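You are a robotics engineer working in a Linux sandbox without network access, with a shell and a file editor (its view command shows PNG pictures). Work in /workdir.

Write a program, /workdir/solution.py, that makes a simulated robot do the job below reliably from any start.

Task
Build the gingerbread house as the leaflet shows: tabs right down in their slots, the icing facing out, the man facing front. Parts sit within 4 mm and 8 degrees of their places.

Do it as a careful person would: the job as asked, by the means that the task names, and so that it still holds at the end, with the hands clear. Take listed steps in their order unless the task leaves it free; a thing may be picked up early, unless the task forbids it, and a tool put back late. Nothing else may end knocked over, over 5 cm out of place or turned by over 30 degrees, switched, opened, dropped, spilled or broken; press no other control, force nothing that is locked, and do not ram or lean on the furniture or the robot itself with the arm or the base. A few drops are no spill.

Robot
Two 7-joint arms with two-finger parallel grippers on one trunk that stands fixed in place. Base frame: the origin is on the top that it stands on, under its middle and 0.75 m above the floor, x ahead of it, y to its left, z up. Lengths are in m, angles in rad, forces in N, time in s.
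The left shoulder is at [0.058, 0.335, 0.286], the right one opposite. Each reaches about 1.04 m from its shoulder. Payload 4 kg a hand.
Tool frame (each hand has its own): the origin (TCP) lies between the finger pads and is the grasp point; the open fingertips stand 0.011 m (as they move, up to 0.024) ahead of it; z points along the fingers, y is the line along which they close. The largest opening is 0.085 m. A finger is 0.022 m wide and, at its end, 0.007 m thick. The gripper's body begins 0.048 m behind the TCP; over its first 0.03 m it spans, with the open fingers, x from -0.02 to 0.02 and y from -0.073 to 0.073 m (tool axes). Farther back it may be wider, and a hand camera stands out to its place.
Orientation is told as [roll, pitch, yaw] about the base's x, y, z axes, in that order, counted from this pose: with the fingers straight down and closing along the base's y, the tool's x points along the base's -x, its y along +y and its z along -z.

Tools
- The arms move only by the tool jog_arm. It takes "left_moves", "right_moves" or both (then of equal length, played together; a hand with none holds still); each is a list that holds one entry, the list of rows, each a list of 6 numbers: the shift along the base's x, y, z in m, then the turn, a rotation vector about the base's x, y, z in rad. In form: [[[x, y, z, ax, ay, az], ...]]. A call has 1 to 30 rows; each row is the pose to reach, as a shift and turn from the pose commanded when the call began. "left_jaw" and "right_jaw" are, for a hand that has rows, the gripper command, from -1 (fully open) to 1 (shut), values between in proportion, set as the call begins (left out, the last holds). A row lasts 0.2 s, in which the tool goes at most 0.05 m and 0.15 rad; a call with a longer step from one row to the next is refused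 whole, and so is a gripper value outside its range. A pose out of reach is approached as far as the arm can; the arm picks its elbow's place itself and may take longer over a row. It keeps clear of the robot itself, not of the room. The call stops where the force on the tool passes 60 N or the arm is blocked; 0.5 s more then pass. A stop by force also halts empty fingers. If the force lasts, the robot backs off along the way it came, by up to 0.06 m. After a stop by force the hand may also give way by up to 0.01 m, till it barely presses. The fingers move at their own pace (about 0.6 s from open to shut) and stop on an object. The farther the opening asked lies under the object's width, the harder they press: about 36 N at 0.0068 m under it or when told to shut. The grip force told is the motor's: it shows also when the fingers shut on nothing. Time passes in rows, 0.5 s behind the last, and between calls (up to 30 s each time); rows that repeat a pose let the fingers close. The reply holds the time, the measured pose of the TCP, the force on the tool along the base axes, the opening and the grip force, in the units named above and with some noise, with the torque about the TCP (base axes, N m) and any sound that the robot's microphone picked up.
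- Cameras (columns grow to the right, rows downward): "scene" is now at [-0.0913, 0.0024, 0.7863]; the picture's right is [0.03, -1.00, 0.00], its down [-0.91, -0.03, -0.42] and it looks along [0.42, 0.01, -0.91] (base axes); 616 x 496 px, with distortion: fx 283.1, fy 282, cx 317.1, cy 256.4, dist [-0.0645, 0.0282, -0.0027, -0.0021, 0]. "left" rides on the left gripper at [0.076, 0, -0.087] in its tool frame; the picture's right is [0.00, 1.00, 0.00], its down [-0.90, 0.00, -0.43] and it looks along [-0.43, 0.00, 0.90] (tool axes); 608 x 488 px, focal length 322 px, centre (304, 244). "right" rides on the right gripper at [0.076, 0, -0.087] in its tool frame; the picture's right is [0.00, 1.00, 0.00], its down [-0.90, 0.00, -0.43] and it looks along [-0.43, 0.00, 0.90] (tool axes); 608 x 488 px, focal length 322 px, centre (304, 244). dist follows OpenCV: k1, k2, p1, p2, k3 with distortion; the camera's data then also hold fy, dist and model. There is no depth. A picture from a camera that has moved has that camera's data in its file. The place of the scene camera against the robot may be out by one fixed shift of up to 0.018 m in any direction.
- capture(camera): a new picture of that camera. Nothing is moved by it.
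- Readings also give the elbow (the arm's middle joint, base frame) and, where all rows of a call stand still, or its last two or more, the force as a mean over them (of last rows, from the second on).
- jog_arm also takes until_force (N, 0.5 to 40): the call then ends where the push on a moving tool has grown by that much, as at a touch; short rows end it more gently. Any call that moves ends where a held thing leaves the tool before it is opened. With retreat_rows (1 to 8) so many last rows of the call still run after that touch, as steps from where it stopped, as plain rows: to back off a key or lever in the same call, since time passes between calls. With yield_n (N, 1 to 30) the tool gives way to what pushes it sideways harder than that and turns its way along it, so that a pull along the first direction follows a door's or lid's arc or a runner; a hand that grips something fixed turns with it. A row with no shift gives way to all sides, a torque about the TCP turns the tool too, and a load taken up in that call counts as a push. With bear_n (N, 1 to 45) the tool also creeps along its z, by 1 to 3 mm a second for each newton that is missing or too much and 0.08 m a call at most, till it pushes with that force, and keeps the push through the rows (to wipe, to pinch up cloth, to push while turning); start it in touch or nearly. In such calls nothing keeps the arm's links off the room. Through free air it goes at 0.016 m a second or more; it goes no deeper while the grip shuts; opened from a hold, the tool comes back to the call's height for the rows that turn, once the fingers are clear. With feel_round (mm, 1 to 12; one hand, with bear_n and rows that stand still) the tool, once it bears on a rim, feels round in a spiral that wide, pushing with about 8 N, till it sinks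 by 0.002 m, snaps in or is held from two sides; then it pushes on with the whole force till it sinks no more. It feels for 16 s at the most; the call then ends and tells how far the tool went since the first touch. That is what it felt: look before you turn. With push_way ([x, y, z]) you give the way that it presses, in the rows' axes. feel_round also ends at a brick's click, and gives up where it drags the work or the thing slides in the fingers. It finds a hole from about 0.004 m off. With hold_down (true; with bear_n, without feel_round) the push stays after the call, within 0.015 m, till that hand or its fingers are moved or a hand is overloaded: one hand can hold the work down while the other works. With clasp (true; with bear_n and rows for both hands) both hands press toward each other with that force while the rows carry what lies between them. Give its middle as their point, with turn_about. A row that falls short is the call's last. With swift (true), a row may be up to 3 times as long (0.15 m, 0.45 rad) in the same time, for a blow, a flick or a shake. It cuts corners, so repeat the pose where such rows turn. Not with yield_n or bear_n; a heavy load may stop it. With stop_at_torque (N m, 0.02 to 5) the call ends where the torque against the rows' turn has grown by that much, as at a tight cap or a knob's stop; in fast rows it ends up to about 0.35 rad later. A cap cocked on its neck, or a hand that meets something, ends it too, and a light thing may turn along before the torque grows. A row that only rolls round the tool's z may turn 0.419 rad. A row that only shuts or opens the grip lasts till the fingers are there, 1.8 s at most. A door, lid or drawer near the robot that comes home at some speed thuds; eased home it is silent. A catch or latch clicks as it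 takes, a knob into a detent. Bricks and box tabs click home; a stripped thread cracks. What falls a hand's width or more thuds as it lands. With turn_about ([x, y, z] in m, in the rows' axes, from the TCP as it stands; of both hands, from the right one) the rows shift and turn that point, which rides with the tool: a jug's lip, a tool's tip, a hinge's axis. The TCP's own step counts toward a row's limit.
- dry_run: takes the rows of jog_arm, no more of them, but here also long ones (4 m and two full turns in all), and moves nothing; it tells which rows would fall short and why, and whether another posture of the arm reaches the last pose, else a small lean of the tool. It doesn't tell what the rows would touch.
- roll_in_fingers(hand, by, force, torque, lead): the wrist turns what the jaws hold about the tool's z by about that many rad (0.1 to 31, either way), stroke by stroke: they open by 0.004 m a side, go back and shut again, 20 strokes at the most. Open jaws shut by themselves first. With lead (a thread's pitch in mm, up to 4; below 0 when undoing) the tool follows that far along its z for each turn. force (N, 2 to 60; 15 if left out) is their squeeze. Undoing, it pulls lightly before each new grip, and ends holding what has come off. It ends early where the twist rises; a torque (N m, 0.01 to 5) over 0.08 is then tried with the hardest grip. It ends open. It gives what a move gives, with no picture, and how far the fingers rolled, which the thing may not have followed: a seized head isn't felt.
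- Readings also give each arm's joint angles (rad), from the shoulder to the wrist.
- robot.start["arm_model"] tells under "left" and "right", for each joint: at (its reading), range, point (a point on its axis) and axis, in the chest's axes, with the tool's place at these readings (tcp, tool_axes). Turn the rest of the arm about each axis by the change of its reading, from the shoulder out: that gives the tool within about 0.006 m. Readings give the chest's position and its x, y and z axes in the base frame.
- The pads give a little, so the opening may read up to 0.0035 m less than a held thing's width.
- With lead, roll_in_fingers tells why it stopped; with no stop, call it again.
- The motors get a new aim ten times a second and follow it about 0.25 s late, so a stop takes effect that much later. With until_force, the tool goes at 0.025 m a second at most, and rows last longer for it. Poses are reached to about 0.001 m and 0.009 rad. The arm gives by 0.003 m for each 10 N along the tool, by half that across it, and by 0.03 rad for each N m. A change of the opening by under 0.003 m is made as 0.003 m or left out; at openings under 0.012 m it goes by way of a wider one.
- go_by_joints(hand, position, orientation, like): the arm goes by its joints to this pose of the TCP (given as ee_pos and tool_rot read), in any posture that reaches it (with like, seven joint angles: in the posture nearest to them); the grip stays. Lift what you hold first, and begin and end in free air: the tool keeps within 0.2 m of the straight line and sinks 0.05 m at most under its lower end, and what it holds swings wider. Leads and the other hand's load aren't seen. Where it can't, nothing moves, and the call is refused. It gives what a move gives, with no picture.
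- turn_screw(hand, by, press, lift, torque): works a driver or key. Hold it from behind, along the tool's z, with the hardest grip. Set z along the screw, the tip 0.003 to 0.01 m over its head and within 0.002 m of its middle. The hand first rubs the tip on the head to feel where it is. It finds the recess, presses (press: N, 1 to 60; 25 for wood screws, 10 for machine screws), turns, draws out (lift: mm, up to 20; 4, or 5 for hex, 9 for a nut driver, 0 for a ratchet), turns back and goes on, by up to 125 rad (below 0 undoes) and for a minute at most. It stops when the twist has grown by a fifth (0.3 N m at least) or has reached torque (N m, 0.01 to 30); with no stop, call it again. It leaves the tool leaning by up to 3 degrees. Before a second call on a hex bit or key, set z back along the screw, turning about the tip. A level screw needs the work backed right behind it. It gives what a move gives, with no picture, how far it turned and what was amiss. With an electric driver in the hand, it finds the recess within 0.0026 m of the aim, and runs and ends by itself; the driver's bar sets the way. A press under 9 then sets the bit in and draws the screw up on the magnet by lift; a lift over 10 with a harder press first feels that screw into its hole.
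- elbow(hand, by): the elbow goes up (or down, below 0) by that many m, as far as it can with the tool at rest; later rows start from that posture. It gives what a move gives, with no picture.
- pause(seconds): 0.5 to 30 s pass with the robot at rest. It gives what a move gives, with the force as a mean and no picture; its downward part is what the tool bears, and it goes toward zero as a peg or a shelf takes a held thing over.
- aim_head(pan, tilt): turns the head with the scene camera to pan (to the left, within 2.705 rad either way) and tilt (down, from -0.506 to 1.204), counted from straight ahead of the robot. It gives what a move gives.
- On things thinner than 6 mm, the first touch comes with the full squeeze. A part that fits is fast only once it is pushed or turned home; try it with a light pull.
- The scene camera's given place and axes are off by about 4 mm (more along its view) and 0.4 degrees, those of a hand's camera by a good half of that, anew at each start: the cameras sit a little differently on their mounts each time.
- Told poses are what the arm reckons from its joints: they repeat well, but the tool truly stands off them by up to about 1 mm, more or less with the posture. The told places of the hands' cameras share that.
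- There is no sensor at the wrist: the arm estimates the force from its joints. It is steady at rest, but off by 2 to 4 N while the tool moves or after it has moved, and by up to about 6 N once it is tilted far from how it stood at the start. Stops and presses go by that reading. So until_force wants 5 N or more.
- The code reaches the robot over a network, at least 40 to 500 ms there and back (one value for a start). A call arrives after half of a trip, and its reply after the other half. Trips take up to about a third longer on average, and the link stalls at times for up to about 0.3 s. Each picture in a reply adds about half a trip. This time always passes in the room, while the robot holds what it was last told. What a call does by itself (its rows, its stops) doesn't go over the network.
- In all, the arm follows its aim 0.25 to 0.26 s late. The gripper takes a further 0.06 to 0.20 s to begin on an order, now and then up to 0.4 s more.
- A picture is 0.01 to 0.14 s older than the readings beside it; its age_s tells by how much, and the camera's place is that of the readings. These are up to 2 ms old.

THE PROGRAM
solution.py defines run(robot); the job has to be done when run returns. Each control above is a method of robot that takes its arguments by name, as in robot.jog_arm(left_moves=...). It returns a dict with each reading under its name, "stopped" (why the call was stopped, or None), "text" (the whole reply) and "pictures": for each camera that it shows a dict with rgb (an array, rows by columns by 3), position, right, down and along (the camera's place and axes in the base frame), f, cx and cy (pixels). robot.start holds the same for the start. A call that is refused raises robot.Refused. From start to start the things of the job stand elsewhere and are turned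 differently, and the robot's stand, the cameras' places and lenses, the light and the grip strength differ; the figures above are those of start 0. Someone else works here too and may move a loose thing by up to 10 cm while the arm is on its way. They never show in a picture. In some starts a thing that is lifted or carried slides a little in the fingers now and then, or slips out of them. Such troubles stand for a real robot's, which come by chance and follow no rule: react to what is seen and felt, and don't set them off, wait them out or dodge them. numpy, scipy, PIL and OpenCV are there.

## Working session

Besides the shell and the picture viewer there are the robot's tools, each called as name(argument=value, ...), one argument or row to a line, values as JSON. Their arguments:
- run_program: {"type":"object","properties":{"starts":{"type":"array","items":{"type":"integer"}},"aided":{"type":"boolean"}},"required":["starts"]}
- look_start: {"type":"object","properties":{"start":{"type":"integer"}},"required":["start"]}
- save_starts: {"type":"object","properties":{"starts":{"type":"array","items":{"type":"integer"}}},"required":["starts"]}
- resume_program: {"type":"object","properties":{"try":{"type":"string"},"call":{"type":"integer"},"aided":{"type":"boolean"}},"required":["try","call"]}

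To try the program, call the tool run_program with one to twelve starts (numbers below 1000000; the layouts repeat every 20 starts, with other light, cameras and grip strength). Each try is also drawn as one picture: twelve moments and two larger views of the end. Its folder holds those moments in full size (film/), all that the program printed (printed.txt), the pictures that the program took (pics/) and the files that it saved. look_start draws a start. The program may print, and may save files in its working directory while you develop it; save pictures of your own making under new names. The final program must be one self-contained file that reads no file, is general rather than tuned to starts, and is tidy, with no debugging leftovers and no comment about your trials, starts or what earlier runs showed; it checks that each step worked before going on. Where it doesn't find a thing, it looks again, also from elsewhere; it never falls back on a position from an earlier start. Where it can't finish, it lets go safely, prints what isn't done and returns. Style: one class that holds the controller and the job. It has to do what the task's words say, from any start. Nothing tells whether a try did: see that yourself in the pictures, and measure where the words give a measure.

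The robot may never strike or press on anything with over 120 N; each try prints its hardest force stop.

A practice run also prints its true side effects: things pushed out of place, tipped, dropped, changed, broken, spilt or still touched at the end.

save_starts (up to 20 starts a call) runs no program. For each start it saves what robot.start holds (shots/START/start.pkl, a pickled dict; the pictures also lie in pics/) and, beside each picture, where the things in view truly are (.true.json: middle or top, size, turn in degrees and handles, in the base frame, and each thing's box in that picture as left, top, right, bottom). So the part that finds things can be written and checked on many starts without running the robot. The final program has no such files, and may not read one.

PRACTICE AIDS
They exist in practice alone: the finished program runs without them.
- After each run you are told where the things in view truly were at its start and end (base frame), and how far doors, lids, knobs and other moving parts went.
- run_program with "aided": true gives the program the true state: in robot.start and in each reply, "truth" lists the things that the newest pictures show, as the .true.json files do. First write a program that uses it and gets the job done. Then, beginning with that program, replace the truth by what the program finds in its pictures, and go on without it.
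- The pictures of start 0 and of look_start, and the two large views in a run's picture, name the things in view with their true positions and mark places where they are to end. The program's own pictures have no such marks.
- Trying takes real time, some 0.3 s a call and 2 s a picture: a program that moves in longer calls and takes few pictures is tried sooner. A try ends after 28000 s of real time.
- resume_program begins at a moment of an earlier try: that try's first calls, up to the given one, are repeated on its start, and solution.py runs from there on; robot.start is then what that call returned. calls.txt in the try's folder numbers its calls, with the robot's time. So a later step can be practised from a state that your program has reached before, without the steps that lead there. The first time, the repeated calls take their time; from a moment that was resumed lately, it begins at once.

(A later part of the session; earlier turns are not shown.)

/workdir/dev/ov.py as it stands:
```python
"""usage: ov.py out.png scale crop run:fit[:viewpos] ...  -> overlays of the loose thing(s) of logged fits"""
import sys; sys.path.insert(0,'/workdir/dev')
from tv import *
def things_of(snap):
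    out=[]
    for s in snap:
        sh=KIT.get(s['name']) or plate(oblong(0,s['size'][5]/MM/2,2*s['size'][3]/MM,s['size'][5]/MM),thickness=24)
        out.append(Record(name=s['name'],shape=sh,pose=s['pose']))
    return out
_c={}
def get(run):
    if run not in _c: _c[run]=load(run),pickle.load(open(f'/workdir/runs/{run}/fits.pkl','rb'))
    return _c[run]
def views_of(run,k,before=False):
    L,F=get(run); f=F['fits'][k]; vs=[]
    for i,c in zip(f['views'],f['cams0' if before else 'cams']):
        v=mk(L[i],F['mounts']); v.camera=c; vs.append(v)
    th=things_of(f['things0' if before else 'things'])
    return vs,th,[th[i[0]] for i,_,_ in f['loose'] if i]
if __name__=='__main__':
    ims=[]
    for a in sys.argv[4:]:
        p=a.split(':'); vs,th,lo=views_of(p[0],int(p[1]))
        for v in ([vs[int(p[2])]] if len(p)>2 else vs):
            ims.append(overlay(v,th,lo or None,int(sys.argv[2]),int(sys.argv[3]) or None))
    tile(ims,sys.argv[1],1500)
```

run_program(
  starts=[101,106,110,112,114,116,119,127],
  aided=true,
)

```text
start 101: the program ran to its end; ended at 454 s after 302 calls; force stops 0; side effects: none; picture: runs/014_start101/film.png
truly, at the start (base frame, m): door gable middle [0.263, -0.143, 0.076], turned 45.0 degrees; window gable middle [0.173, -0.053, 0.076], turned 45.0 degrees; gingerbread wall middle [0.581, 0.204, 0.043], turned 45.0 degrees; gingerbread wall middle [0.507, 0.278, 0.043], turned 45.0 degrees; gingerbread fir middle [0.315, -0.251, 0.054], turned 45.0 degrees; gingerbread fir middle [0.704, 0.152, 0.054], turned 45.0 degrees; gingerbread man middle [0.376, -0.192, 0.05], turned 45.0 degrees; gingerbread roof middle [0.121, -0.197, 0.05], turned 135.0 degrees; gingerbread roof middle [0.646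, 0.328, 0.05], turned -45.0 degrees; candy stick middle [0.714, 0.1, 0.02], turned -124.0 degrees; lollipop middle [0.643, 0.092, 0.049], turned 45.0 degrees; lollipop middle [0.76, 0.209, 0.049], turned 45.0 degrees; gingerbread ground middle [0.407, 0.053, 0.019], turned 45.0 degrees; gingerbread leaflet middle [0.23, 0.237, 0.133], turned 45.0 degrees; gingerbread work board middle [0.435, 0.032, 0.013], turned 45.0 degrees
truly, at the end (base frame, m): door gable middle [0.427, 0.032, 0.08], turned 44.0 degrees; window gable middle [0.356, 0.104, 0.08], turned -135.0 degrees; gingerbread wall middle [0.354, 0.031, 0.047], turned -45.0 degrees; gingerbread wall middle [0.429, 0.106, 0.047], turned 135.0 degrees; gingerbread fir middle [0.52, 0.069, 0.058], turned -135.0 degrees; gingerbread fir middle [0.389, -0.06, 0.058], turned 45.0 degrees; gingerbread man middle [0.438, -0.029, 0.054], turned 45.0 degrees; gingerbread roof middle [0.422, 0.098, 0.104], turned 135.0 degrees; gingerbread roof middle [0.362, 0.038, 0.104], turned -45.0 degrees; candy stick middle [0.391, 0.068, 0.14], turned 135.0 degrees; lollipop middle [0.455, 0.146, 0.052], turned 38.0 degrees; lollipop middle [0.312, 0.001, 0.052], turned 45.0 degrees; gingerbread ground middle [0.407, 0.053, 0.019], turned 45.0 degrees; gingerbread leaflet middle [0.23, 0.237, 0.133], turned 45.0 degrees; gingerbread work board middle [0.435, 0.032, 0.013], turned 45.0 degrees
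truly, parts that move: coffee mill crank turns from 0 (shut) to 360 (open) degrees: -0 at the start, -0 to -0 on the way, -0 at the end; spinner lid turns from 0 (shut) to 100 (open) degrees: -0 at the start, -0 to -0 on the way, -0 at the end; spinner basket turns from 0 (shut) to 360 (open) degrees: -0 at the start, -0 to -0 on the way, -0 at the end
lollipop: 3.4 mm and 6 degrees out of place
lollipop: 5.1 mm and 3 degrees out of place
lollipop: a move through free air did not arrive
lollipop: 3.2 mm and 5 degrees out of place
lollipop: 3.4 mm and 6 degrees out of place
calls 302 t 453.7 site [407.12  53.05  26.48  -0.02  -0.01  44.95]

start 106: the program ran to its end; ended at 508 s after 285 calls; force stops 0; side effects: none; picture: runs/014_start106/film.png
truly, at the start (base frame, m): door gable middle [0.263, -0.143, 0.076], turned 45.0 degrees; window gable middle [0.173, -0.053, 0.076], turned 45.0 degrees; gingerbread wall middle [0.581, 0.204, 0.043], turned 45.0 degrees; gingerbread wall middle [0.507, 0.278, 0.043], turned 45.0 degrees; gingerbread fir middle [0.315, -0.251, 0.054], turned 45.0 degrees; gingerbread fir middle [0.704, 0.152, 0.054], turned 45.0 degrees; gingerbread man middle [0.376, -0.192, 0.05], turned 45.0 degrees; gingerbread roof middle [0.121, -0.197, 0.05], turned 135.0 degrees; gingerbread roof middle [0.646, 0.328, 0.05], turned -45.0 degrees; candy stick middle [0.542, -0.097, 0.02], turned 52.0 degrees; lollipop middle [0.643, 0.092, 0.049], turned 45.0 degrees; lollipop middle [0.76, 0.209, 0.049], turned 45.0 degrees; gingerbread ground middle [0.407, 0.053, 0.019], turned 45.0 degrees; gingerbread leaflet middle [0.23, 0.237, 0.133], turned 45.0 degrees; gingerbread work board middle [0.435, 0.032, 0.013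], turned 45.0 degrees
truly, at the end (base frame, m): door gable middle [0.427, 0.032, 0.08], turned 45.0 degrees; window gable middle [0.356, 0.104, 0.08], turned -135.0 degrees; gingerbread wall middle [0.354, 0.031, 0.047], turned -45.0 degrees; gingerbread wall middle [0.429, 0.105, 0.047], turned 135.0 degrees; gingerbread fir middle [0.521, 0.069, 0.058], turned -135.0 degrees; gingerbread fir middle [0.39, -0.061, 0.058], turned 45.0 degrees; gingerbread man middle [0.438, -0.029, 0.054], turned 45.0 degrees; gingerbread roof middle [0.422, 0.098, 0.104], turned 135.0 degrees; gingerbread roof middle [0.362, 0.038, 0.104], turned -45.0 degrees; candy stick middle [0.392, 0.068, 0.14], turned 135.0 degrees; lollipop middle [0.456, 0.15, 0.052], turned 45.0 degrees; lollipop middle [0.313, 0.001, 0.052], turned 45.0 degrees; gingerbread ground middle [0.407, 0.053, 0.019], turned 45.0 degrees; gingerbread leaflet middle [0.23, 0.237, 0.133], turned 45.0 degrees; gingerbread work board middle [0.435, 0.032, 0.013], turned 45.0 degrees
truly, parts that move: coffee mill crank turns from 0 (shut) to 360 (open) degrees: -0 at the start, -0 to -0 on the way, -0 at the end; spinner lid turns from 0 (shut) to 100 (open) degrees: -0 at the start, -0 to -0 on the way, -0 at the end; spinner basket turns from 0 (shut) to 360 (open) degrees: -0 at the start, -0 to -0 on the way, -0 at the end
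door gable: it is not in the hand
lollipop: 4.7 mm and 3 degrees out of place
lollipop: 3.0 mm and 4 degrees out of place
calls 285 t 508.0 site [407.59  52.53  25.69   0.11  -0.    44.76]

start 110: the program ran to its end; ended at 383 s after 263 calls; force stops 0; side effects: gh lolly0 is still touched; picture: runs/014_start110/film.png
truly, at the start (base frame, m): door gable middle [0.263, -0.143, 0.076], turned 45.0 degrees; window gable middle [0.173, -0.053, 0.076], turned 45.0 degrees; gingerbread wall middle [0.581, 0.204, 0.043], turned 45.0 degrees; gingerbread wall middle [0.507, 0.278, 0.043], turned 45.0 degrees; gingerbread fir middle [0.315, -0.251, 0.054], turned 45.0 degrees; gingerbread fir middle [0.704, 0.152, 0.054], turned 45.0 degrees; gingerbread man middle [0.376, -0.192, 0.05], turned 45.0 degrees; gingerbread roof middle [0.121, -0.197, 0.05], turned 135.0 degrees; gingerbread roof middle [0.646, 0.328, 0.05], turned -45.0 degrees; candy stick middle [0.524, -0.057, 0.02], turned 45.0 degrees; lollipop middle [0.643, 0.092, 0.049], turned 45.0 degrees; lollipop middle [0.76, 0.209, 0.049], turned 45.0 degrees; gingerbread leaflet middle [0.227, 0.239, 0.133], turned 46.0 degrees; gingerbread ground middle [0.407, 0.053, 0.019], turned 45.0 degrees; gingerbread work board middle [0.435, 0.032, 0.013], turned 45.0 degrees
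truly, at the end (base frame, m): door gable middle [0.429, 0.029, 0.08], turned 44.0 degrees; window gable middle [0.358, 0.102, 0.08], turned -136.0 degrees; gingerbread wall middle [0.356, 0.03, 0.047], turned -46.0 degrees; gingerbread wall middle [0.431, 0.103, 0.047], turned 134.0 degrees; gingerbread fir middle [0.315, -0.251, 0.054], turned 45.0 degrees; gingerbread fir middle [0.704, 0.152, 0.054], turned 45.0 degrees; gingerbread man middle [0.376, -0.192, 0.05], turned 45.0 degrees; gingerbread roof middle [0.424, 0.096, 0.104], turned 134.0 degrees; gingerbread roof middle [0.364, 0.036, 0.104], turned -46.0 degrees; candy stick middle [0.392, 0.065, 0.14], turned -46.0 degrees; lollipop middle [0.444, 0.158, 0.263], turned -45.0 degrees; gingerbread ground middle [0.409, 0.05, 0.019], turned 44.0 degrees; gingerbread leaflet middle [0.227, 0.239, 0.133], turned 46.0 degrees; gingerbread work board middle [0.435, 0.032, 0.013], turned 45.0 degrees
truly, parts that move: coffee mill crank turns from 0 (shut) to 360 (open) degrees: -0 at the start, -0 to -0 on the way, -0 at the end; spinner lid turns from 0 (shut) to 100 (open) degrees: -0 at the start, -0 to -0 on the way, -0 at the end; spinner basket turns from 0 (shut) to 360 (open) degrees: -0 at the start, -0 to -0 on the way, -0 at the end
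lollipop: 3.1 mm and 6 degrees out of place
lollipop: 3.3 mm and 6 degrees out of place
lollipop: 0.6 mm and 3 degrees out of place
lollipop: it is not in the hand
lollipop: it does not go into its place
Not done: lollipop
calls 263 t 382.5 site [408.04  53.3   26.31  -0.13   0.06  45.09]

start 112: the program ran to its end; ended at 515 s after 305 calls; force stops 0; side effects: none; picture: runs/014_start112/film.png
truly, at the start (base frame, m): door gable middle [0.263, -0.143, 0.076], turned 45.0 degrees; window gable middle [0.173, -0.053, 0.076], turned 45.0 degrees; gingerbread wall middle [0.581, 0.204, 0.043], turned 45.0 degrees; gingerbread wall middle [0.507, 0.278, 0.043], turned 45.0 degrees; gingerbread fir middle [0.315, -0.251, 0.054], turned 45.0 degrees; gingerbread fir middle [0.704, 0.152, 0.054], turned 45.0 degrees; gingerbread man middle [0.376, -0.192, 0.05], turned 45.0 degrees; gingerbread roof middle [0.121, -0.197, 0.05], turned 135.0 degrees; gingerbread roof middle [0.646, 0.328, 0.05], turned -45.0 degrees; candy stick middle [0.524, -0.057, 0.02], turned 45.0 degrees; lollipop middle [0.643, 0.092, 0.049], turned 45.0 degrees; lollipop middle [0.76, 0.209, 0.049], turned 45.0 degrees; gingerbread ground middle [0.407, 0.053, 0.019], turned 45.0 degrees; gingerbread leaflet middle [0.227, 0.232, 0.133], turned 45.0 degrees; gingerbread work board middle [0.435, 0.032, 0.013], turned 45.0 degrees
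truly, at the end (base frame, m): door gable middle [0.428, 0.032, 0.08], turned 45.0 degrees; window gable middle [0.356, 0.103, 0.08], turned -135.0 degrees; gingerbread wall middle [0.354, 0.032, 0.047], turned -45.0 degrees; gingerbread wall middle [0.428, 0.105, 0.047], turned 135.0 degrees; gingerbread fir middle [0.315, -0.251, 0.054], turned 45.0 degrees; gingerbread fir middle [0.704, 0.152, 0.054], turned 45.0 degrees; gingerbread man middle [0.462, -0.052, 0.027], turned 46.0 degrees; gingerbread roof middle [0.422, 0.097, 0.104], turned 135.0 degrees; gingerbread roof middle [0.362, 0.037, 0.104], turned -45.0 degrees; candy stick middle [0.392, 0.069, 0.14], turned 135.0 degrees; lollipop middle [0.458, 0.147, 0.052], turned 45.0 degrees; lollipop middle [0.315, -0.001, 0.052], turned 45.0 degrees; gingerbread ground middle [0.407, 0.053, 0.019], turned 45.0 degrees; gingerbread leaflet middle [0.227, 0.232, 0.133], turned 45.0 degrees; gingerbread work board middle [0.435, 0.032, 0.013], turned 45.0 degrees
truly, parts that move: coffee mill crank turns from 0 (shut) to 360 (open) degrees: -0 at the start, -0 to -0 on the way, -0 at the end; spinner lid turns from 0 (shut) to 100 (open) degrees: -0 at the start, -0 to -0 on the way, -0 at the end; spinner basket turns from 0 (shut) to 360 (open) degrees: -0 at the start, -0 to -0 on the way, -0 at the end
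wall: it is not in the hand
wall: it does not stay where it was seen
wall: it does not stay where it was seen
wall: it is not in the hand
lollipop: 3.4 mm and 5 degrees out of place
man: it does not go into its place
man: it is not in the hand
man: there is no room for the hand
man: there is no room for the hand
man: there is no room for the hand
Not done: man
calls 305 t 514.7 site [406.19  52.79  26.95   0.02   0.06  45.08]

start 114: the program ran to its end; ended at 465 s after 240 calls; force stops 0; side effects: none; picture: runs/014_start114/film.png
truly, at the start (base frame, m): door gable middle [0.263, -0.143, 0.076], turned 45.0 degrees; window gable middle [0.173, -0.053, 0.076], turned 45.0 degrees; gingerbread wall middle [0.581, 0.204, 0.043], turned 45.0 degrees; gingerbread wall middle [0.507, 0.278, 0.043], turned 45.0 degrees; gingerbread fir middle [0.315, -0.251, 0.054], turned 45.0 degrees; gingerbread fir middle [0.704, 0.152, 0.054], turned 45.0 degrees; gingerbread man middle [0.376, -0.192, 0.05], turned 45.0 degrees; gingerbread roof middle [0.121, -0.197, 0.05], turned 135.0 degrees; gingerbread roof middle [0.646, 0.328, 0.05], turned -45.0 degrees; candy stick middle [0.601, -0.016, 0.02], turned -142.0 degrees; lollipop middle [0.643, 0.092, 0.049], turned 45.0 degrees; lollipop middle [0.76, 0.209, 0.049], turned 45.0 degrees; gingerbread leaflet middle [0.3, 0.312, 0.133], turned 45.0 degrees; gingerbread ground middle [0.407, 0.053, 0.019], turned 45.0 degrees; gingerbread work board middle [0.435, 0.032, 0.013], turned 45.0 degrees
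truly, at the end (base frame, m): door gable middle [0.428, 0.032, 0.08], turned 45.0 degrees; window gable middle [0.356, 0.104, 0.08], turned -135.0 degrees; gingerbread wall middle [0.354, 0.031, 0.047], turned -46.0 degrees; gingerbread wall middle [0.429, 0.106, 0.047], turned 135.0 degrees; gingerbread fir middle [0.315, -0.251, 0.054], turned 45.0 degrees; gingerbread fir middle [0.704, 0.152, 0.054], turned 45.0 degrees; gingerbread man middle [0.47, -0.062, 0.025], turned 44.0 degrees; gingerbread roof middle [0.421, 0.098, 0.104], turned 135.0 degrees; gingerbread roof middle [0.362, 0.037, 0.104], turned -45.0 degrees; candy stick middle [0.392, 0.069, 0.14], turned 135.0 degrees; lollipop middle [0.463, 0.144, 0.052], turned 45.0 degrees; lollipop middle [0.313, 0.001, 0.052], turned 45.0 degrees; gingerbread leaflet middle [0.3, 0.312, 0.133], turned 45.0 degrees; gingerbread ground middle [0.407, 0.053, 0.019], turned 45.0 degrees; gingerbread work board middle [0.435, 0.032, 0.013], turned 45.0 degrees
truly, parts that move: coffee mill crank turns from 0 (shut) to 360 (open) degrees: -0 at the start, -0 to -0 on the way, -0 at the end; spinner lid turns from 0 (shut) to 100 (open) degrees: -0 at the start, -0 to -0 on the way, -0 at the end; spinner basket turns from 0 (shut) to 360 (open) degrees: -0 at the start, -0 to -0 on the way, -0 at the end
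lollipop: 2.9 mm and 4 degrees out of place
lollipop: 3.9 mm and 7 degrees out of place
man: it is not in the hand
man: a move through free air did not arrive
man: a move through free air did not arrive
man: a move through free air did not arrive
man: a move through free air did not arrive
Not done: man
calls 240 t 465.1 site [406.56  52.47  26.87   0.07   0.02  44.79]

start 116: the program ran to its end; ended at 440 s after 213 calls; force stops 0; side effects: none; picture: runs/014_start116/film.png
truly, at the start (base frame, m): door gable middle [0.263, -0.143, 0.076], turned 45.0 degrees; window gable middle [0.173, -0.053, 0.076], turned 45.0 degrees; gingerbread wall middle [0.581, 0.204, 0.043], turned 45.0 degrees; gingerbread wall middle [0.507, 0.278, 0.043], turned 45.0 degrees; gingerbread fir middle [0.315, -0.251, 0.054], turned 45.0 degrees; gingerbread fir middle [0.704, 0.152, 0.054], turned 45.0 degrees; gingerbread man middle [0.376, -0.192, 0.05], turned 45.0 degrees; gingerbread roof middle [0.121, -0.197, 0.05], turned 135.0 degrees; gingerbread roof middle [0.646, 0.328, 0.05], turned -45.0 degrees; candy stick middle [0.516, -0.113, 0.02], turned 10.0 degrees; lollipop middle [0.643, 0.092, 0.049], turned 45.0 degrees; lollipop middle [0.76, 0.209, 0.049], turned 45.0 degrees; gingerbread ground middle [0.407, 0.053, 0.019], turned 45.0 degrees; gingerbread leaflet middle [0.225, 0.234, 0.133], turned 45.0 degrees; gingerbread work board middle [0.435, 0.032, 0.013], turned 45.0 degrees
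truly, at the end (base frame, m): door gable middle [0.428, 0.032, 0.08], turned 44.0 degrees; window gable middle [0.355, 0.104, 0.08], turned -135.0 degrees; gingerbread wall middle [0.354, 0.031, 0.047], turned -45.0 degrees; gingerbread wall middle [0.428, 0.106, 0.047], turned 135.0 degrees; gingerbread fir middle [0.315, -0.251, 0.054], turned 45.0 degrees; gingerbread fir middle [0.704, 0.152, 0.054], turned 45.0 degrees; gingerbread man middle [0.376, -0.192, 0.05], turned 45.0 degrees; gingerbread roof middle [0.297, -0.05, 0.029], turned 104.0 degrees; gingerbread roof middle [0.405, 0.115, 0.104], turned 135.0 degrees; candy stick middle [0.516, -0.113, 0.02], turned 10.0 degrees; lollipop middle [0.643, 0.092, 0.049], turned 45.0 degrees; lollipop middle [0.76, 0.209, 0.049], turned 45.0 degrees; gingerbread ground middle [0.407, 0.053, 0.019], turned 45.0 degrees; gingerbread leaflet middle [0.225, 0.234, 0.133], turned 45.0 degrees; gingerbread work board middle [0.435, 0.032, 0.013], turned 45.0 degrees
truly, parts that move: coffee mill crank turns from 0 (shut) to 360 (open) degrees: -0 at the start, -0 to -0 on the way, -0 at the end; spinner lid turns from 0 (shut) to 100 (open) degrees: -0 at the start, -0 to -0 on the way, -0 at the end; spinner basket turns from 0 (shut) to 360 (open) degrees: -0 at the start, -0 to -0 on the way, -0 at the end
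wall: it is not in the hand
roof: it is not in the hand
roof: the fingers met something on the way down
roof: the fingers met something on the way down
roof: the fingers met something on the way down
roof: it is nowhere to be seen
roof: it is nowhere to be seen
roof: it is nowhere to be seen
roof: it is nowhere to be seen
roof: it is nowhere to be seen
Not done: roof
calls 213 t 439.8 site [407.03  52.91  26.58   0.09   0.07  44.98]

start 119: the program ran to its end; ended at 487 s after 277 calls; force stops 0; side effects: none; picture: runs/014_start119/film.png
truly, at the start (base frame, m): door gable middle [0.263, -0.143, 0.076], turned 45.0 degrees; window gable middle [0.173, -0.053, 0.076], turned 45.0 degrees; gingerbread wall middle [0.581, 0.204, 0.043], turned 45.0 degrees; gingerbread wall middle [0.507, 0.278, 0.043], turned 45.0 degrees; gingerbread fir middle [0.315, -0.251, 0.054], turned 45.0 degrees; gingerbread fir middle [0.704, 0.152, 0.054], turned 45.0 degrees; gingerbread man middle [0.376, -0.192, 0.05], turned 45.0 degrees; gingerbread roof middle [0.121, -0.197, 0.05], turned 135.0 degrees; gingerbread roof middle [0.646, 0.328, 0.05], turned -45.0 degrees; candy stick middle [0.469, -0.141, 0.02], turned 9.0 degrees; lollipop middle [0.643, 0.092, 0.049], turned 45.0 degrees; lollipop middle [0.76, 0.209, 0.049], turned 45.0 degrees; gingerbread ground middle [0.407, 0.053, 0.019], turned 45.0 degrees; gingerbread leaflet middle [0.23, 0.237, 0.133], turned 45.0 degrees; gingerbread work board middle [0.435, 0.032, 0.013], turned 45.0 degrees
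truly, at the end (base frame, m): door gable middle [0.428, 0.032, 0.08], turned 45.0 degrees; window gable middle [0.356, 0.104, 0.08], turned -135.0 degrees; gingerbread wall middle [0.354, 0.031, 0.047], turned -45.0 degrees; gingerbread wall middle [0.429, 0.106, 0.047], turned 135.0 degrees; gingerbread fir middle [0.52, 0.07, 0.058], turned -135.0 degrees; gingerbread fir middle [0.39, -0.06, 0.058], turned 45.0 degrees; gingerbread man middle [0.437, -0.029, 0.054], turned 45.0 degrees; gingerbread roof middle [0.421, 0.098, 0.104], turned 135.0 degrees; gingerbread roof middle [0.362, 0.038, 0.104], turned -45.0 degrees; candy stick middle [0.392, 0.068, 0.14], turned -45.0 degrees; lollipop middle [0.455, 0.146, 0.052], turned 39.0 degrees; lollipop middle [0.316, -0.001, 0.052], turned 45.0 degrees; gingerbread ground middle [0.407, 0.053, 0.019], turned 45.0 degrees; gingerbread leaflet middle [0.23, 0.237, 0.133], turned 45.0 degrees; gingerbread work board middle [0.435, 0.032, 0.013], turned 45.0 degrees
truly, parts that move: coffee mill crank turns from 0 (shut) to 360 (open) degrees: -0 at the start, -0 to -0 on the way, -0 at the end; spinner lid turns from 0 (shut) to 100 (open) degrees: -0 at the start, -0 to -0 on the way, -0 at the end; spinner basket turns from 0 (shut) to 360 (open) degrees: -0 at the start, -0 to -0 on the way, -0 at the end
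lollipop: 4.1 mm and 5 degrees out of place
lollipop: 3.3 mm and 3 degrees out of place
lollipop: 3.1 mm and 5 degrees out of place
calls 277 t 486.8 site [406.98  52.97  26.67   0.07  -0.02  44.95]

start 127: the program ran to its end; ended at 234 s after 145 calls; force stops 0; side effects: none; picture: runs/014_start127/film.png
truly, at the start (base frame, m): door gable middle [0.298, -0.107, 0.076], turned 45.0 degrees; window gable middle [0.209, -0.018, 0.076], turned 45.0 degrees; gingerbread wall middle [0.616, 0.239, 0.043], turned 45.0 degrees; gingerbread wall middle [0.542, 0.314, 0.043], turned 45.0 degrees; gingerbread fir middle [0.35, -0.216, 0.054], turned 45.0 degrees; gingerbread fir middle [0.739, 0.187, 0.054], turned 45.0 degrees; gingerbread man middle [0.411, -0.157, 0.05], turned 45.0 degrees; gingerbread roof middle [0.157, -0.162, 0.05], turned 135.0 degrees; gingerbread roof middle [0.681, 0.363, 0.05], turned -45.0 degrees; candy stick middle [0.604, -0.02, 0.02], turned -150.0 degrees; lollipop middle [0.679, 0.127, 0.049], turned 45.0 degrees; lollipop middle [0.796, 0.244, 0.049], turned 45.0 degrees; gingerbread ground middle [0.442, 0.088, 0.019], turned 45.0 degrees; gingerbread leaflet middle [0.265, 0.272, 0.133], turned 45.0 degrees; gingerbread work board middle [0.47, 0.067, 0.013], turned 45.0 degrees
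truly, at the end (base frame, m): door gable middle [0.463, 0.068, 0.08], turned 45.0 degrees; window gable middle [0.391, 0.139, 0.08], turned -135.0 degrees; gingerbread wall middle [0.389, 0.067, 0.047], turned -45.0 degrees; gingerbread wall middle [0.542, 0.313, 0.043], turned 45.0 degrees; gingerbread fir middle [0.35, -0.216, 0.054], turned 45.0 degrees; gingerbread fir middle [0.739, 0.187, 0.054], turned 45.0 degrees; gingerbread man middle [0.411, -0.157, 0.05], turned 45.0 degrees; gingerbread roof middle [0.157, -0.162, 0.05], turned 135.0 degrees; gingerbread roof middle [0.681, 0.363, 0.05], turned -45.0 degrees; candy stick middle [0.604, -0.02, 0.02], turned -150.0 degrees; lollipop middle [0.679, 0.127, 0.049], turned 45.0 degrees; lollipop middle [0.796, 0.244, 0.049], turned 45.0 degrees; gingerbread ground middle [0.442, 0.088, 0.019], turned 45.0 degrees; gingerbread leaflet middle [0.265, 0.272, 0.133], turned 45.0 degrees; gingerbread work board middle [0.47, 0.067, 0.013], turned 45.0 degrees
truly, parts that move: coffee mill crank turns from 0 (shut) to 360 (open) degrees: -0 at the start, -0 to -0 on the way, -0 at the end; spinner lid turns from 0 (shut) to 100 (open) degrees: -0 at the start, -0 to -0 on the way, -0 at the end; spinner basket turns from 0 (shut) to 360 (open) degrees: -0 at the start, -0 to -0 on the way, -0 at the end
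wall: it is not in the hand
wall: it does not stay where it was seen
wall: it does not stay where it was seen
wall: it does not stay where it was seen
wall: it does not stay where it was seen
Not done: wall
calls 145 t 233.4 site [441.9   88.61  26.34  -0.     0.    44.91]
```

```bash
cd /workdir && for r in runs/014_*; do echo "== $r"; grep -h "^GRIP" $r/detail.txt | sed -E "s/GRIP (.*) ([0-9]) \{'left': 0.0([0-9]+), .*\} (.*)/\1:\2:\3:\4/" | tr '\n' ' ' | sed 's/window gable/wg/g;s/door gable/dg/g;s/lollipop/lo/g;s/candy stick/cs/g'; echo; done; grep -h "^search fir" -B1 runs/014_start101/detail.txt runs/014_start106/detail.txt | cut -c1-200
```

```text
== runs/014_start101
wg:1:081:1.3 dg:1:081:0.7 wall:1:081:0.9 wall:3:075:5.5 roof:1:068:6.8 roof:1:068:6.6 cs:1:156:8.0 lo:1:096:4.1 lo:1:096:2.6 lo:1:104:3.7 lo:1:1:1.3 lo:1:1:1.1 lo:1:096:2.9 man:1:428:3.3 fir:1:081:1.5 fir:1:081:1.3 
== runs/014_start106
wg:1:081:0.8 dg:1:081:0.6 dg:1:081:2.7 wall:1:081:2.0 wall:1:081:1.1 roof:1:067:2.5 roof:1:067:3.4 cs:1:159:6.4 lo:1:096:2.3 lo:1:096:1.4 lo:1:087:1.9 lo:1:096:2.6 man:1:429:3.5 fir:1:081:1.8 fir:1:081:0.7 
== runs/014_start110
wg:1:08:2.0 dg:1:08:0.6 wall:3:076:5.4 wall:1:08:2.9 roof:1:068:4.7 roof:1:068:5.4 cs:1:16:10.6 lo:1:096:4.9 lo:1:096:3.0 lo:1:1:1.3 lo:1:1:1.5 lo:1:1:12.1 
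== runs/014_start112
wg:1:08:1.6 dg:1:08:0.5 wall:1:08:1.3 wall:1:08:0.8 wall:3:076:4.4 wall:3:076:4.9 roof:1:069:6.3 roof:1:069:5.9 cs:1:156:7.0 lo:1:097:3.8 lo:1:097:2.7 lo:3:092:3.4 man:1:428:3.8 
== runs/014_start114
wg:1:08:0.8 dg:3:08:4.2 wall:1:08:2.2 wall:1:08:0.9 roof:1:069:3.2 roof:1:069:3.5 cs:1:156:4.2 lo:1:097:2.6 lo:3:087:1.2 lo:7:087:1.6 lo:1:099:1.5 man:1:432:3.5 
== runs/014_start116
wg:1:08:2.1 dg:1:08:0.7 wall:1:08:0.5 wall:3:076:2.3 wall:1:08:1.0 roof:1:068:2.7 roof:1:068:1.9 
== runs/014_start119
wg:3:076:5.9 dg:1:079:3.8 wall:1:079:2.2 wall:1:079:1.6 roof:1:067:4.2 roof:1:067:5.6 cs:1:161:8.7 lo:1:096:4.0 lo:1:1:3.4 lo:1:1:2.1 lo:1:1:1.1 lo:1:1:0.7 man:1:428:3.0 fir:1:079:2.0 fir:1:079:1.1 
== runs/014_start127
wg:1:08:4.2 dg:1:08:1.9 wall:1:08:1.1 wall:1:08:0.5 
  fit 12 10 fir m 0.63/165 moved [ 0.19 -1.53 -0.32  0.47 -0.14  1.44] at [-280.19 -150.47  -12.32   -0.22   -0.73 -178.56]
search fir True 0.38 2.18
  fit 13 10 fir m 0.52/225 moved [-0.24 -0.08 -0.08 -0.4   0.06  0.89] at [ 279.76 -140.08  -12.08   -0.4     0.06    0.89]
search fir True 0.3 2.2
--
  fit 12 10 fir m 0.67/167 moved [ 0.13 -1.49 -0.2   0.05 -0.13  0.93] at [-280.13 -150.51  -12.2    -0.2    -0.08 -179.07]
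search fir True 0.38 1.02
  fit 13 10 fir m 0.56/240 moved [-0.08 -0.09 -0.1  -0.45  0.06  0.86] at [ 279.92 -140.09  -12.1    -0.45    0.06    0.86]
search fir True 0.28 1.59
```

View /workdir/runs/014_start101/film.png

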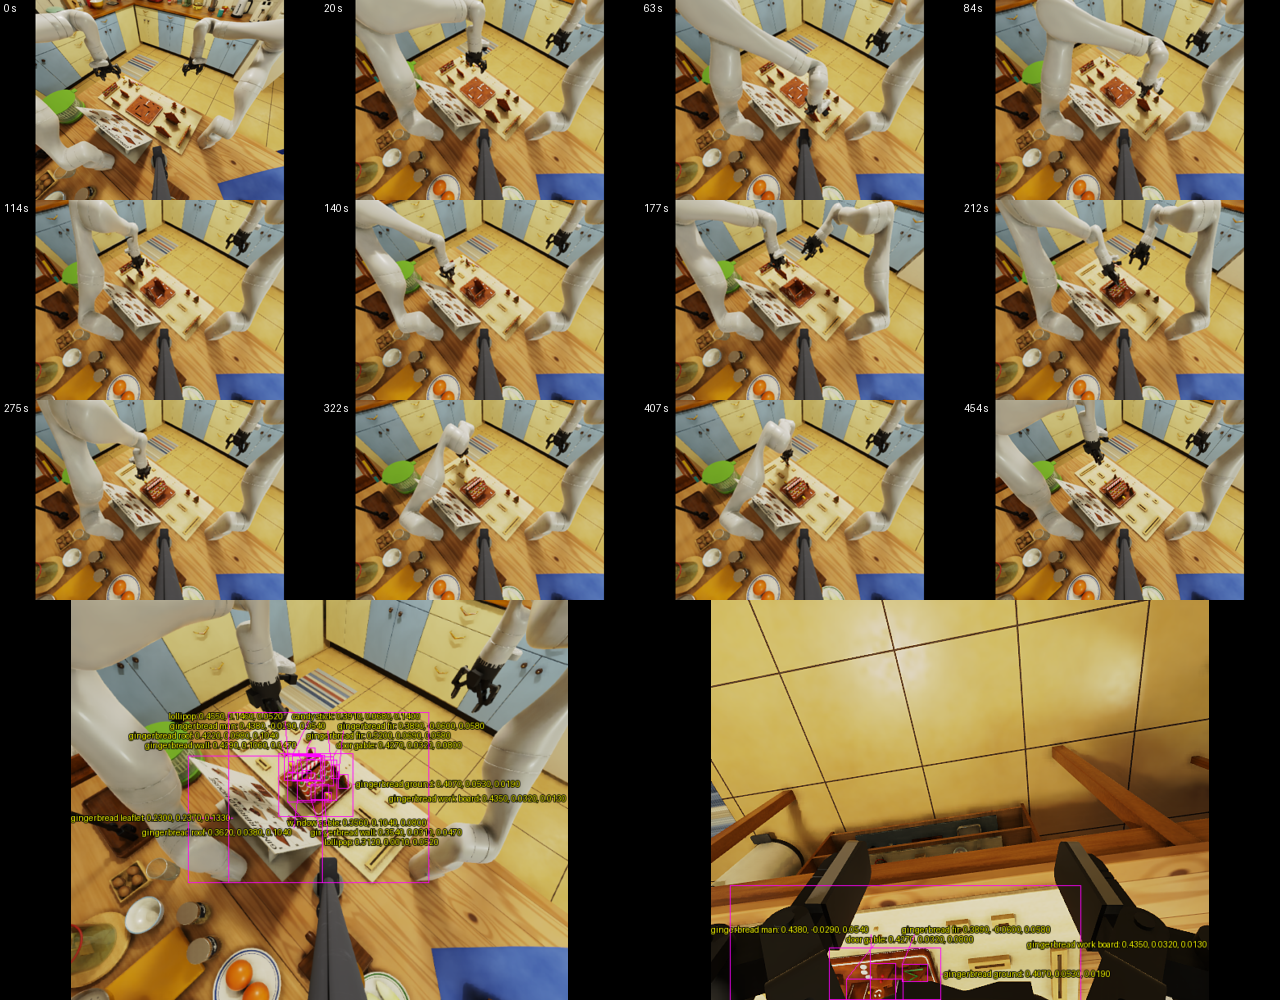

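```bash
cd /workdir && for r in runs/014_*; do grep -h -B3 -A3 -E "^GRIP [a-z ]+ 3 " $r/detail.txt | grep -E "^[0-9]+ |GRIP" | sed -E 's/^[0-9]+ [0-9.]+ jog //; s/\[.*\] w/w/; s/jL.*//; s/\{.*//' | tr '\n' '|' | sed 's/  */ /g'; echo; done; grep -h EXP runs/013_start107/detail.txt | tr '\n' '|'
```

```text
2 w 0.0081 0.4 |1 w 0.012 0.0 |2 w 0.0075 5.5 |GRIP wall 3 |3 w 0.0075 5.2 |11 w 0.0075 5.7 |

2 w 0.008 0.1 |1 w 0.012 0.0 |2 w 0.0076 5.4 |GRIP wall 3 |3 w 0.0076 5.4 |16 w 0.0076 5.2 |
2 w 0.008 0.0 |1 w 0.012 0.1 |2 w 0.0076 4.4 |GRIP wall 3 |3 w 0.0076 4.7 |30 w 0.0076 4.7 |3 w 0.0076 5.1 |2 w 0.008 0.0 |1 w 0.012 0.1 |2 w 0.0076 4.9 |GRIP wall 3 |3 w 0.0076 4.1 |30 w 0.0076 4.3 |3 w 0.0076 4.4 |2 w 0.0087 17.0 |1 w 0.014 0.0 |2 w 0.0092 3.4 |GRIP lollipop 3 |3 w 0.0092 3.2 |10 w 0.0092 3.3 |
2 w 0.008 0.4 |1 w 0.012 0.0 |2 w 0.008 4.2 |GRIP door gable 3 |3 w 0.0076 4.0 |14 w 0.0076 3.6 |2 w 0.0087 0.0 stopped in row 2 (left hand): the held thing left the tool; the commanded pose is now the |1 w 0.014 0.1 |2 w 0.0087 1.2 |GRIP lollipop 3 |3 w 0.0087 0.9 |11 w 0.0087 1.1 |
2 w 0.008 0.1 |1 w 0.012 0.1 |2 w 0.0076 2.3 |GRIP wall 3 |3 w 0.0076 3.0 |16 w 0.0076 2.7 |
2 w 0.0079 0.3 |1 w 0.012 0.1 |2 w 0.0076 5.9 |GRIP window gable 3 |3 w 0.0076 6.8 |30 w 0.0076 6.4 |

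EXP lollipop 0.6 9.9/0.7 9.9/0.6|EXP lollipop 0.8 9.9/0.2 9.9/0.4|EXP lollipop 1 9.6/5.5 9.6/4.9|EXP lollipop 1.2 9.6/2.8 9.6/3.6|EXP lollipop 1.5 9.3/19.6 9.3/18.8|EXP lollipop 2 9.3/19.7 9.3/19.8|EXP lollipop 2.5 9.6/8.5 9.6/8.5|EXP lollipop 3 9.3/20.9 9.3/21.0|EXP lollipop 4 8.7/23.7 8.7/23.3|EXP lollipop 5 8.7/24.4 8.7/24.5|EXP lollipop 0.7 9.6/0.0 9.6/0.1|EXP lollipop 0.9 9.3/0.6 9.3/0.6|EXP lollipop 1.1 9.3/0.7 9.3/1.2|EXP lollipop 1.3 9.3/2.4 9.3/2.9|EXP lollipop 1.7 9.3/3.1 9.3/3.0|EXP lollipop 2.2 9.3/3.5 9.3/3.3|EXP lollipop 2.7 8.7/22.3 8.7/22.8|EXP lollipop 3.5 8.7/10.1 8.7/10.7|EXP candy stick 0.6 15.9/1.6 15.9/1.1|EXP candy stick 1 15.9/3.7 15.9/3.0|EXP candy stick 1.3 15.9/4.3 15.9/4.2|EXP candy stick 1.6 15.9/4.1 15.9/4.3|EXP candy stick 2 15.7/4.6 15.7/4.6|EXP candy stick 2.5 15.9/8.4 15.9/8.3|EXP candy stick 3 15.9/8.3 15.9/7.9|EXP candy stick 4 15.9/15.0 15.9/15.1|EXP candy stick 5 15.9/19.4 15.9/18.7|EXP man -1 44.7/0.1 44.7/0.1|EXP man -0.3 44.7/0.1 44.7/0.1|EXP man 0.3 44.1/0.5 44.1/0.6|EXP man 0.8 43.2/1.6 43.2/1.1|EXP man 1.2 43.5/0.7 43.5/1.1|EXP man 1.6 43.2/2.1 43.2/1.3|EXP man 2 42.9/2.8 42.9/2.6|EXP man 2.5 42.9/3.4 42.9/3.3|EXP wall 0.7 8.1/2.6 8.1/2.3|EXP wall 0.8 8.1/1.2 8.1/1.2|EXP wall 0.9 8.1/0.8 8.1/0.8|EXP wall 0.7 8.1/0.5 8.1/0.1|EXP wall 0.8 8.1/0.1 8.1/0.0|EXP wall 0.9 7.5/4.5 7.5/4.7|EXP wall 0.7 8.1/2.6 8.1/2.9|EXP wall 0.8 8.1/1.4 8.1/1.2|EXP wall 0.9 8.1/1.2 8.1/1.5|EXP wall 2 7.5/5.3 7.5/5.5|EXP wall 0.8 8.1/2.4 8.1/2.7|EXP wall 1 8.1/1.3 8.1/1.8|EXP wall 1.2 7.2/26.2 7.2/25.4|EXP door gable 2.5 7.5/9.3 7.5/9.1|EXP door gable 0.8 7.5/3.6 7.5/4.0|EXP door gable 1 8.1/2.2 8.1/1.5|EXP door gable 1.2 7.2/26.0 7.2/26.6|EXP door gable 1.5 7.2/27.8 7.2/28.4|EXP roof 0.8 7.2/0.1 7.2/0.1|EXP roof 1 6.7/1.4 6.7/2.3|EXP roof 1.1 6.7/3.8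 6.7/3.7|EXP roof 1.2 6.7/5.0 6.7/4.5|EXP roof 1.3 6.7/5.0 6.7/5.1|EXP roof 1.4 6.7/5.5 6.7/4.9|EXP roof 1.6 6.7/6.1 6.7/5.2|EXP roof 1 6.7/5.2 6.7/5.2|
```

```bash
cd /workdir && cat > dev/ev.sh <<'E'
#!/bin/bash
# ev.sh run pattern before after
grep -h -m${5:-1} -B$3 -A$4 -E "$2" runs/$1/detail.txt | grep -v "^  cams" | sed -E 's/ jL.*//; s/; the commanded.*//; s/  +/ /g; s/\[ /[/g' | cut -c1-${6:-170}
E
chmod +x dev/ev.sh; for a in "014_start106 !!!.door" "014_start112 !!!.wall" "014_start116 !!!.wall" "014_start116 !!!.roof" "014_start127 !!!.wall" "014_start114 !!!.man"; do set -- $a; echo "== $a"; dev/ev.sh $1 $2 10 0 | grep -v " fit .* m 0.0"; done
```

```text
== 014_start106 !!!.door
40 97.3 jog 8 U [-240.8 -34.5 108.5] F [0.3, -0.1, -0.2] w 0.018 0.1 
41 98.7 jog 2 [-240.9 -34.4 108.5] F [0.1, 0.4, -0.2] w 0.0081 0.6 
GRIP door gable 1 {'left': 0.0081, 'right': 0.0853} 0.6
42 100.1 jog 3 [-240.6 -34.1 128.4] F [0.0, 1.0, 0.1] w 0.0081 0.3 
43 104.4 jog 14 [-0.1 -28.4 129.8] F [-0.5, 0.8, 0.2] w 0.0081 0.1 
!!! door gable: it is not in the hand
== 014_start112 !!!.wall
75 153.8 jog 8 U [231. 89.3 55.4] F [1.0, -1.5, 1.1] w 0.0179 0.1 
76 155.2 jog 2 [231. 89.5 55.6] F [1.0, -1.4, 1.3] w 0.008 0.8 
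GRIP wall 1 {'left': 0.008, 'right': 0.0851} 0.8
77 156.5 jog 3 [230.7 89.8 75.6] F [1.5, -0.9, 0.9] w 0.008 0.1 
78 159.5 jog 11 [160.6 22.1 143.2] F [1.9, 0.0, 0.9] w 0.008 0.0 
!!! wall: it is not in the hand
== 014_start116 !!!.wall
56 126.5 jog 8 U [230.1 -14.3 55.4] F [1.6, -0.2, 0.0] w 0.0181 0.0 
57 127.8 jog 2 [230.1 -14.2 55.6] F [1.5, -0.1, -0.2] w 0.008 0.5 
GRIP wall 1 {'left': 0.008, 'right': 0.0851} 0.5
58 129.2 jog 3 [230.3 -13.9 76. ] F [1.8, 0.6, -0.9] w 0.008 0.0 
59 133.3 jog 16 [-160.2 22.3 143. ] F [1.7, -0.9, 0.1] w 0.008 0.1 
!!! wall: it is not in the hand
== 014_start116 !!!.roof
106 216.6 jog 8 U [-379.7 33.8 70.1] F [1.0, 0.1, 1.5] w 0.0167 0.0 
107 218.0 jog 2 [-379.7 33.7 70.5] F [1.1, 0.3, 1.7] w 0.0068 2.7 
GRIP roof 1 {'left': 0.0068, 'right': 0.0851} 2.7
108 219.3 jog 3 [-379.7 33.1 90.2] F [1.0, 0.1, -1.3] w 0.0068 2.1 
109 225.0 jog 20 [168.2 21.7 157.9] F [1.1, -0.2, 1.2] w 0.0055 0.1 heard: thud
!!! roof: it is not in the hand
== 014_start127 !!!.wall
75 145.3 jog 8 U [230.6 89.8 56.2] F [-1.9, -1.3, 0.5] w 0.018 0.0 
76 146.5 jog 2 [230.4 89.7 56.3] F [-1.9, -1.4, 0.6] w 0.008 0.5 
GRIP wall 1 {'left': 0.008, 'right': 0.0852} 0.5
77 147.8 jog 3 [230.2 90. 76.6] F [-0.7, -1.1, 0.3] w 0.008 0.0 
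78 151.4 jog 11 [159.3 22.1 143.8] F [-0.8, 0.2, 0.5] w 0.008 0.0 
!!! wall: it is not in the hand
== 014_start114 !!!.man
 fit 168 [99, 100] man m 0.40/77 moved [0.1 1.55 -0.4 1.67 0.31 0.46] off [-0.18 1.42 17.43 1.62 0.18 0.62]
 fit 169 [99, 100] man m 0.39/78 moved [-0.01 2.07 -1.22 0.43 0.36 0.03] off [-0.29 1.94 16.61 0.38 0.22 0.19]
 fit 170 [99, 100] man m 0.28/54 moved [-0.51 -1.75 1.01 -0.52 0.39 0.3 ] off [-0.77 7.64 6.39 -8.57 0.26 0.42]
 fit 171 [99, 100] man m 0.43/90 moved [-0.33 -3.72 4.89 3.59 -0.08 0.7 ] off [-0.6 6.24 10.5 -4.46 -0.17 0.86]
231 441.0 jog 8 U [-35.1 -93.1 56. ] F [0.7, -0.8, 5.1] w 0.0432 3.0 
 fit 173 [101, 102] man m 0.19/35 moved [0.04 -1.54 0.75 0.2 0.46 -0.27] off [0.55 -2.28 1.11 0.04 0.26 -0.27]
 fit 174 [101, 102] man m 0.23/35 moved [-0.41 2.8 -0.03 0.87 1.27 -0.56] off [0.11 2.05 0.31 0.71 1.07 -0.57]
 fit 175 [101, 102] man m 0.23/34 moved [-0.11 0.64 0.13 0.45 0.09 0.05] off [0.44 0.55 -8.84 -21.71 0.17 0.01]
 fit 176 [101, 102] man m 0.22/35 moved [0.05 0.82 0.17 0.6 -0.1 0.07] off [0.6 0.73 -8.88 -21.57 -0.01 0.06]
!!! man: it is not in the hand
```

```bash
cd /workdir && python3 dev/ov.py /tmp/a.png 2 70 014_start114:169 014_start114:174 && for s in 101 106 119 112; do echo == $s; awk '/===== man/{f=1} /===== fir/{f=0} f' runs/014_start$s/detail.txt | grep -v "^  cams" | sed -E 's/ jL.*//; s/; the commanded.*//; s/  +/ /g; s/\[ /[/g; s/moved \[[^]]*\]//' | cut -c1-130 | sed -n 9,26p; done
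```

```text
== 101
GRIP man 1 {'left': 0.0428, 'right': 0.0852} 3.3
259 390.0 jog 3 [-194. -154.1 66.1] F [1.6, 1.9, -2.0] w 0.0428 3.2 
260 393.2 jog 13 [-35.5 -81.6 66.2] F [1.8, 0.4, 0.9] w 0.0428 2.8 
 fit 197 [117, 118] man m 0.40/73  off [0.37 1.48 16.98 1.88 -1.24 0.19]
 fit 198 [117, 118] man m 0.40/79  off [-0.1 3.24 14.29 -1.06 0.45 0.55]
 fit 199 [117, 118] man m 0.14/28  off [-0.2 -28.47 20.42 -23.53 -0.09 -0.06]
 fit 200 [117, 118] man m 0.19/39  off [0.06 -31.14 24.7 -24.43 0.54 0.41]
263 395.5 jog 6 U [-34.5 -81.6 48.9] F [0.2, 2.2, 3.7] w 0.0428 3.3 
 fit 202 [119, 120] man m 0.39/57  off [0.9 -0.25 -0.98 -0.44 -0.62 0.52]
 fit 203 [119, 120] man m 0.35/52  off [0.86 -0.58 -0.74 -1.12 -0.54 -0.02]
 fit 204 [119, 120] man m 0.32/43  off [0.78 1.7 -10.82 -12.4 -0.02 0.07]
 fit 205 [119, 120] man m 0.31/46  off [0.69 1.85 -10.03 -10.76 0.27 -0.13]
266 397.2 jog 1 [-34.2 -81.7 48.2] F [0.3, 2.1, 1.9] w 0.0588 0.0 
267 399.2 jog 7 [-33.2 -94.6 127.4] F [1.9, -0.1, -1.4] w 0.0588 0.1 
 fit 206 [121, 122] ground m 0.86/481  at [0.82 0.27 -6. -90. -0.02 0.02]
 fit 207 [121, 122] man m 0.45/72  off [0.96 0.72 -1. 0.82 -0.71 -1.11]
 fit 208 [121, 122] man m 0.51/77  off [0.59 0.79 -1.14 0.88 -0.04 -0.56]
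INSPECT man 1.1 1.5 m 0.45/72
== 106
GRIP man 1 {'left': 0.0429, 'right': 0.0853} 3.5
234 423.7 jog 3 [-194.4 -153.6 65.9] F [-0.5, 1.1, -0.1] w 0.0432 4.9 
235 427.1 jog 13 [-36.1 -80.8 67. ] F [-0.1, -0.1, 0.3] w 0.0429 3.5 
 fit 181 [107, 108] man m 0.40/73  off [-0.08 1.46 18.7 1.07 0.03 0.68]
 fit 182 [107, 108] man m 0.35/66  off [-0.28 2.94 16.56 0.2 0.48 0.61]
 fit 183 [107, 108] man m 0.39/76  off [-0.57 5.87 12.54 -1.62 0.54 0.92]
 fit 184 [107, 108] man m 0.39/75  off [-0.57 5.87 12.54 -1.64 0.52 0.86]
238 430.3 jog 6 U [-35.6 -81.2 48.8] F [0.9, -0.1, 2.8] w 0.0429 3.7 
 fit 186 [109, 110] man m 0.34/51  off [0.28 -0.03 -0.32 -1.68 0.26 0.58]
 fit 187 [109, 110] man m 0.35/51  off [0.12 2.72 -2.53 -0.26 0.78 -0.28]
 fit 188 [109, 110] man m 0.41/60  off [0.38 -0.59 -5.69 -9.15 0.1 -0.01]
 fit 189 [109, 110] man m 0.38/55  off [-0.14 -0.49 -5.64 -8.88 0.6 0.01]
241 432.7 jog 3 [-36.2 -81.2 69.5] F [-0.1, 1.2, -0.4] w 0.0429 3.3 
242 435.8 jog 12 [-36. -90.9 70.8] F [-0.1, -0.2, -0.1] w 0.0429 3.4 
 fit 191 [111, 112] man m 0.31/59  off [0.11 -0.46 18.51 1.11 0.06 -0.17]
 fit 192 [111, 112] man m 0.30/56  off [0.56 -0.56 18.59 1.12 -0.34 -0.14]
 fit 193 [111, 112] man m 0.32/60  off [0.19 -1.24 19.41 1.76 -0.06 -0.04]
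 fit 194 [111, 112] man m 0.31/58  off [0.26 -1.47 19.66 1.88 -0.12 0.14]
== 119
GRIP man 1 {'left': 0.0428, 'right': 0.0852} 3.0
234 413.3 jog 3 [-194.8 -153.6 65. ] F [2.2, 1.6, 0.0] w 0.0428 3.1 
235 416.7 jog 13 [-36.2 -82. 66.7] F [0.7, 0.3, 1.2] w 0.0428 3.3 
 fit 180 [106, 107] man m 0.38/74  off [0.23 0.22 17.9 0.37 0.53 -0.16]
 fit 181 [106, 107] man m 0.39/80  off [-0.17 2.31 14.64 -1.63 0.23 0.15]
 fit 182 [106, 107] man m 0.17/37  off [0.32 -28.11 20.03 -24.44 0.12 0.23]
 fit 183 [106, 107] man m 0.18/38  off [0.77 -30.98 24.8 -25.02 -0.25 0.35]
238 420.0 jog 6 U [-36.8 -81.8 48.7] F [1.6, 0.0, 3.7] w 0.0428 3.4 
 fit 185 [108, 109] man m 0.34/52  off [-0.6 -0.5 -0.59 -1.17 0.76 -0.22]
 fit 186 [108, 109] man m 0.34/51  off [-0.62 -0.53 -0.68 -1.36 0.74 -0.12]
 fit 187 [108, 109] man m 0.18/39  off [0.43 -12.71 10.86 -2.97 -0.35 0.04]
 fit 188 [108, 109] man m 0.19/40  off [0.56 -12.69 10.86 -2.87 -0.47 0.12]
241 422.6 jog 1 [-36.6 -82. 47.5] F [1.5, 0.2, 1.9] w 0.0588 0.0 
242 424.9 jog 7 [-36.9 -98. 126.9] F [1.4, 0.5, 0.1] w 0.0588 0.0 
 fit 189 [110, 111] ground m 0.85/478  at [0.24 0.22 -5.97 -90. -0.04 0.04]
 fit 190 [110, 111] man m 0.50/87  off [-0.54 0.36 -0.48 0.75 0.61 -0.63]
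 fit 191 [110, 111] man m 0.52/89  off [-0.44 0.56 -0.62 0.92 0.46 -0.69]
INSPECT man 0.5 1.2 m 0.50/87
== 112
GRIP man 1 {'left': 0.0428, 'right': 0.0851} 3.8
268 470.1 jog 3 [-194.9 -153.9 65.7] F [1.5, 0.9, 0.0] w 0.0428 2.9 
269 473.3 jog 12 [-36. -81.4 66.4] F [1.4, 0.6, 1.4] w 0.0428 2.9 
 fit 199 [118, 119] man m 0.35/72  off [-0.2 2.58 16.34 0.93 -0.46 0.35]
 fit 200 [118, 119] man m 0.42/88  off [-0.48 4.18 13.96 -1.94 0.16 -0.11]
 fit 201 [118, 119] man m 0.17/32  off [-0.95 -14.05 30.93 -1.78 0.34 -0.52]
 fit 202 [118, 119] man m 0.17/32  off [-0.95 -14.06 30.95 -1.74 0.37 -0.51]
272 475.9 jog 6 U [-35.6 -88.4 53.1] F [2.1, 0.7, 5.1] w 0.0428 3.1 stopped in row 6 (left hand): the held thing left the tool
 fit 204 [120, 121] man m 0.27/48  off [0.72 -0.6 1.42 0.13 -0.82 -0.3 ]
 fit 205 [120, 121] man m 0.29/52  off [0.71 -1.16 2.05 0.44 -0.48 0.04]
 fit 206 [120, 121] man m 0.35/68  off [-0.11 -6.25 6.52 -7.62 -0. -0.15]
 fit 207 [120, 121] man m 0.34/66  off [-0.01 -5.97 6.49 -7.42 -0.08 0.08]
275 478.1 jog 3 [-35.4 -88.4 75. ] F [1.9, 0.8, 0.7] w 0.0428 2.1 
276 480.8 jog 10 [-35.9 -88.9 63.5] F [1.9, 1.2, 1.6] w 0.0428 2.3 
 fit 209 [122, 123] man m 0.30/62  off [0.12 -0.59 18.28 -1.11 -0.15 -0.21]
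 fit 210 [122, 123] man m 0.32/66  off [0.25 -0.75 18.4 -1.14 -0.3 -0.08]
 fit 211 [122, 123] man m 0.39/77  off [-0. 5.57 18.65 4.93 -0.07 0.3 ]
 fit 212 [122, 123] man m 0.38/75  off [0.48 5.51 18.68 4.95 -0.51 -0.11]
```

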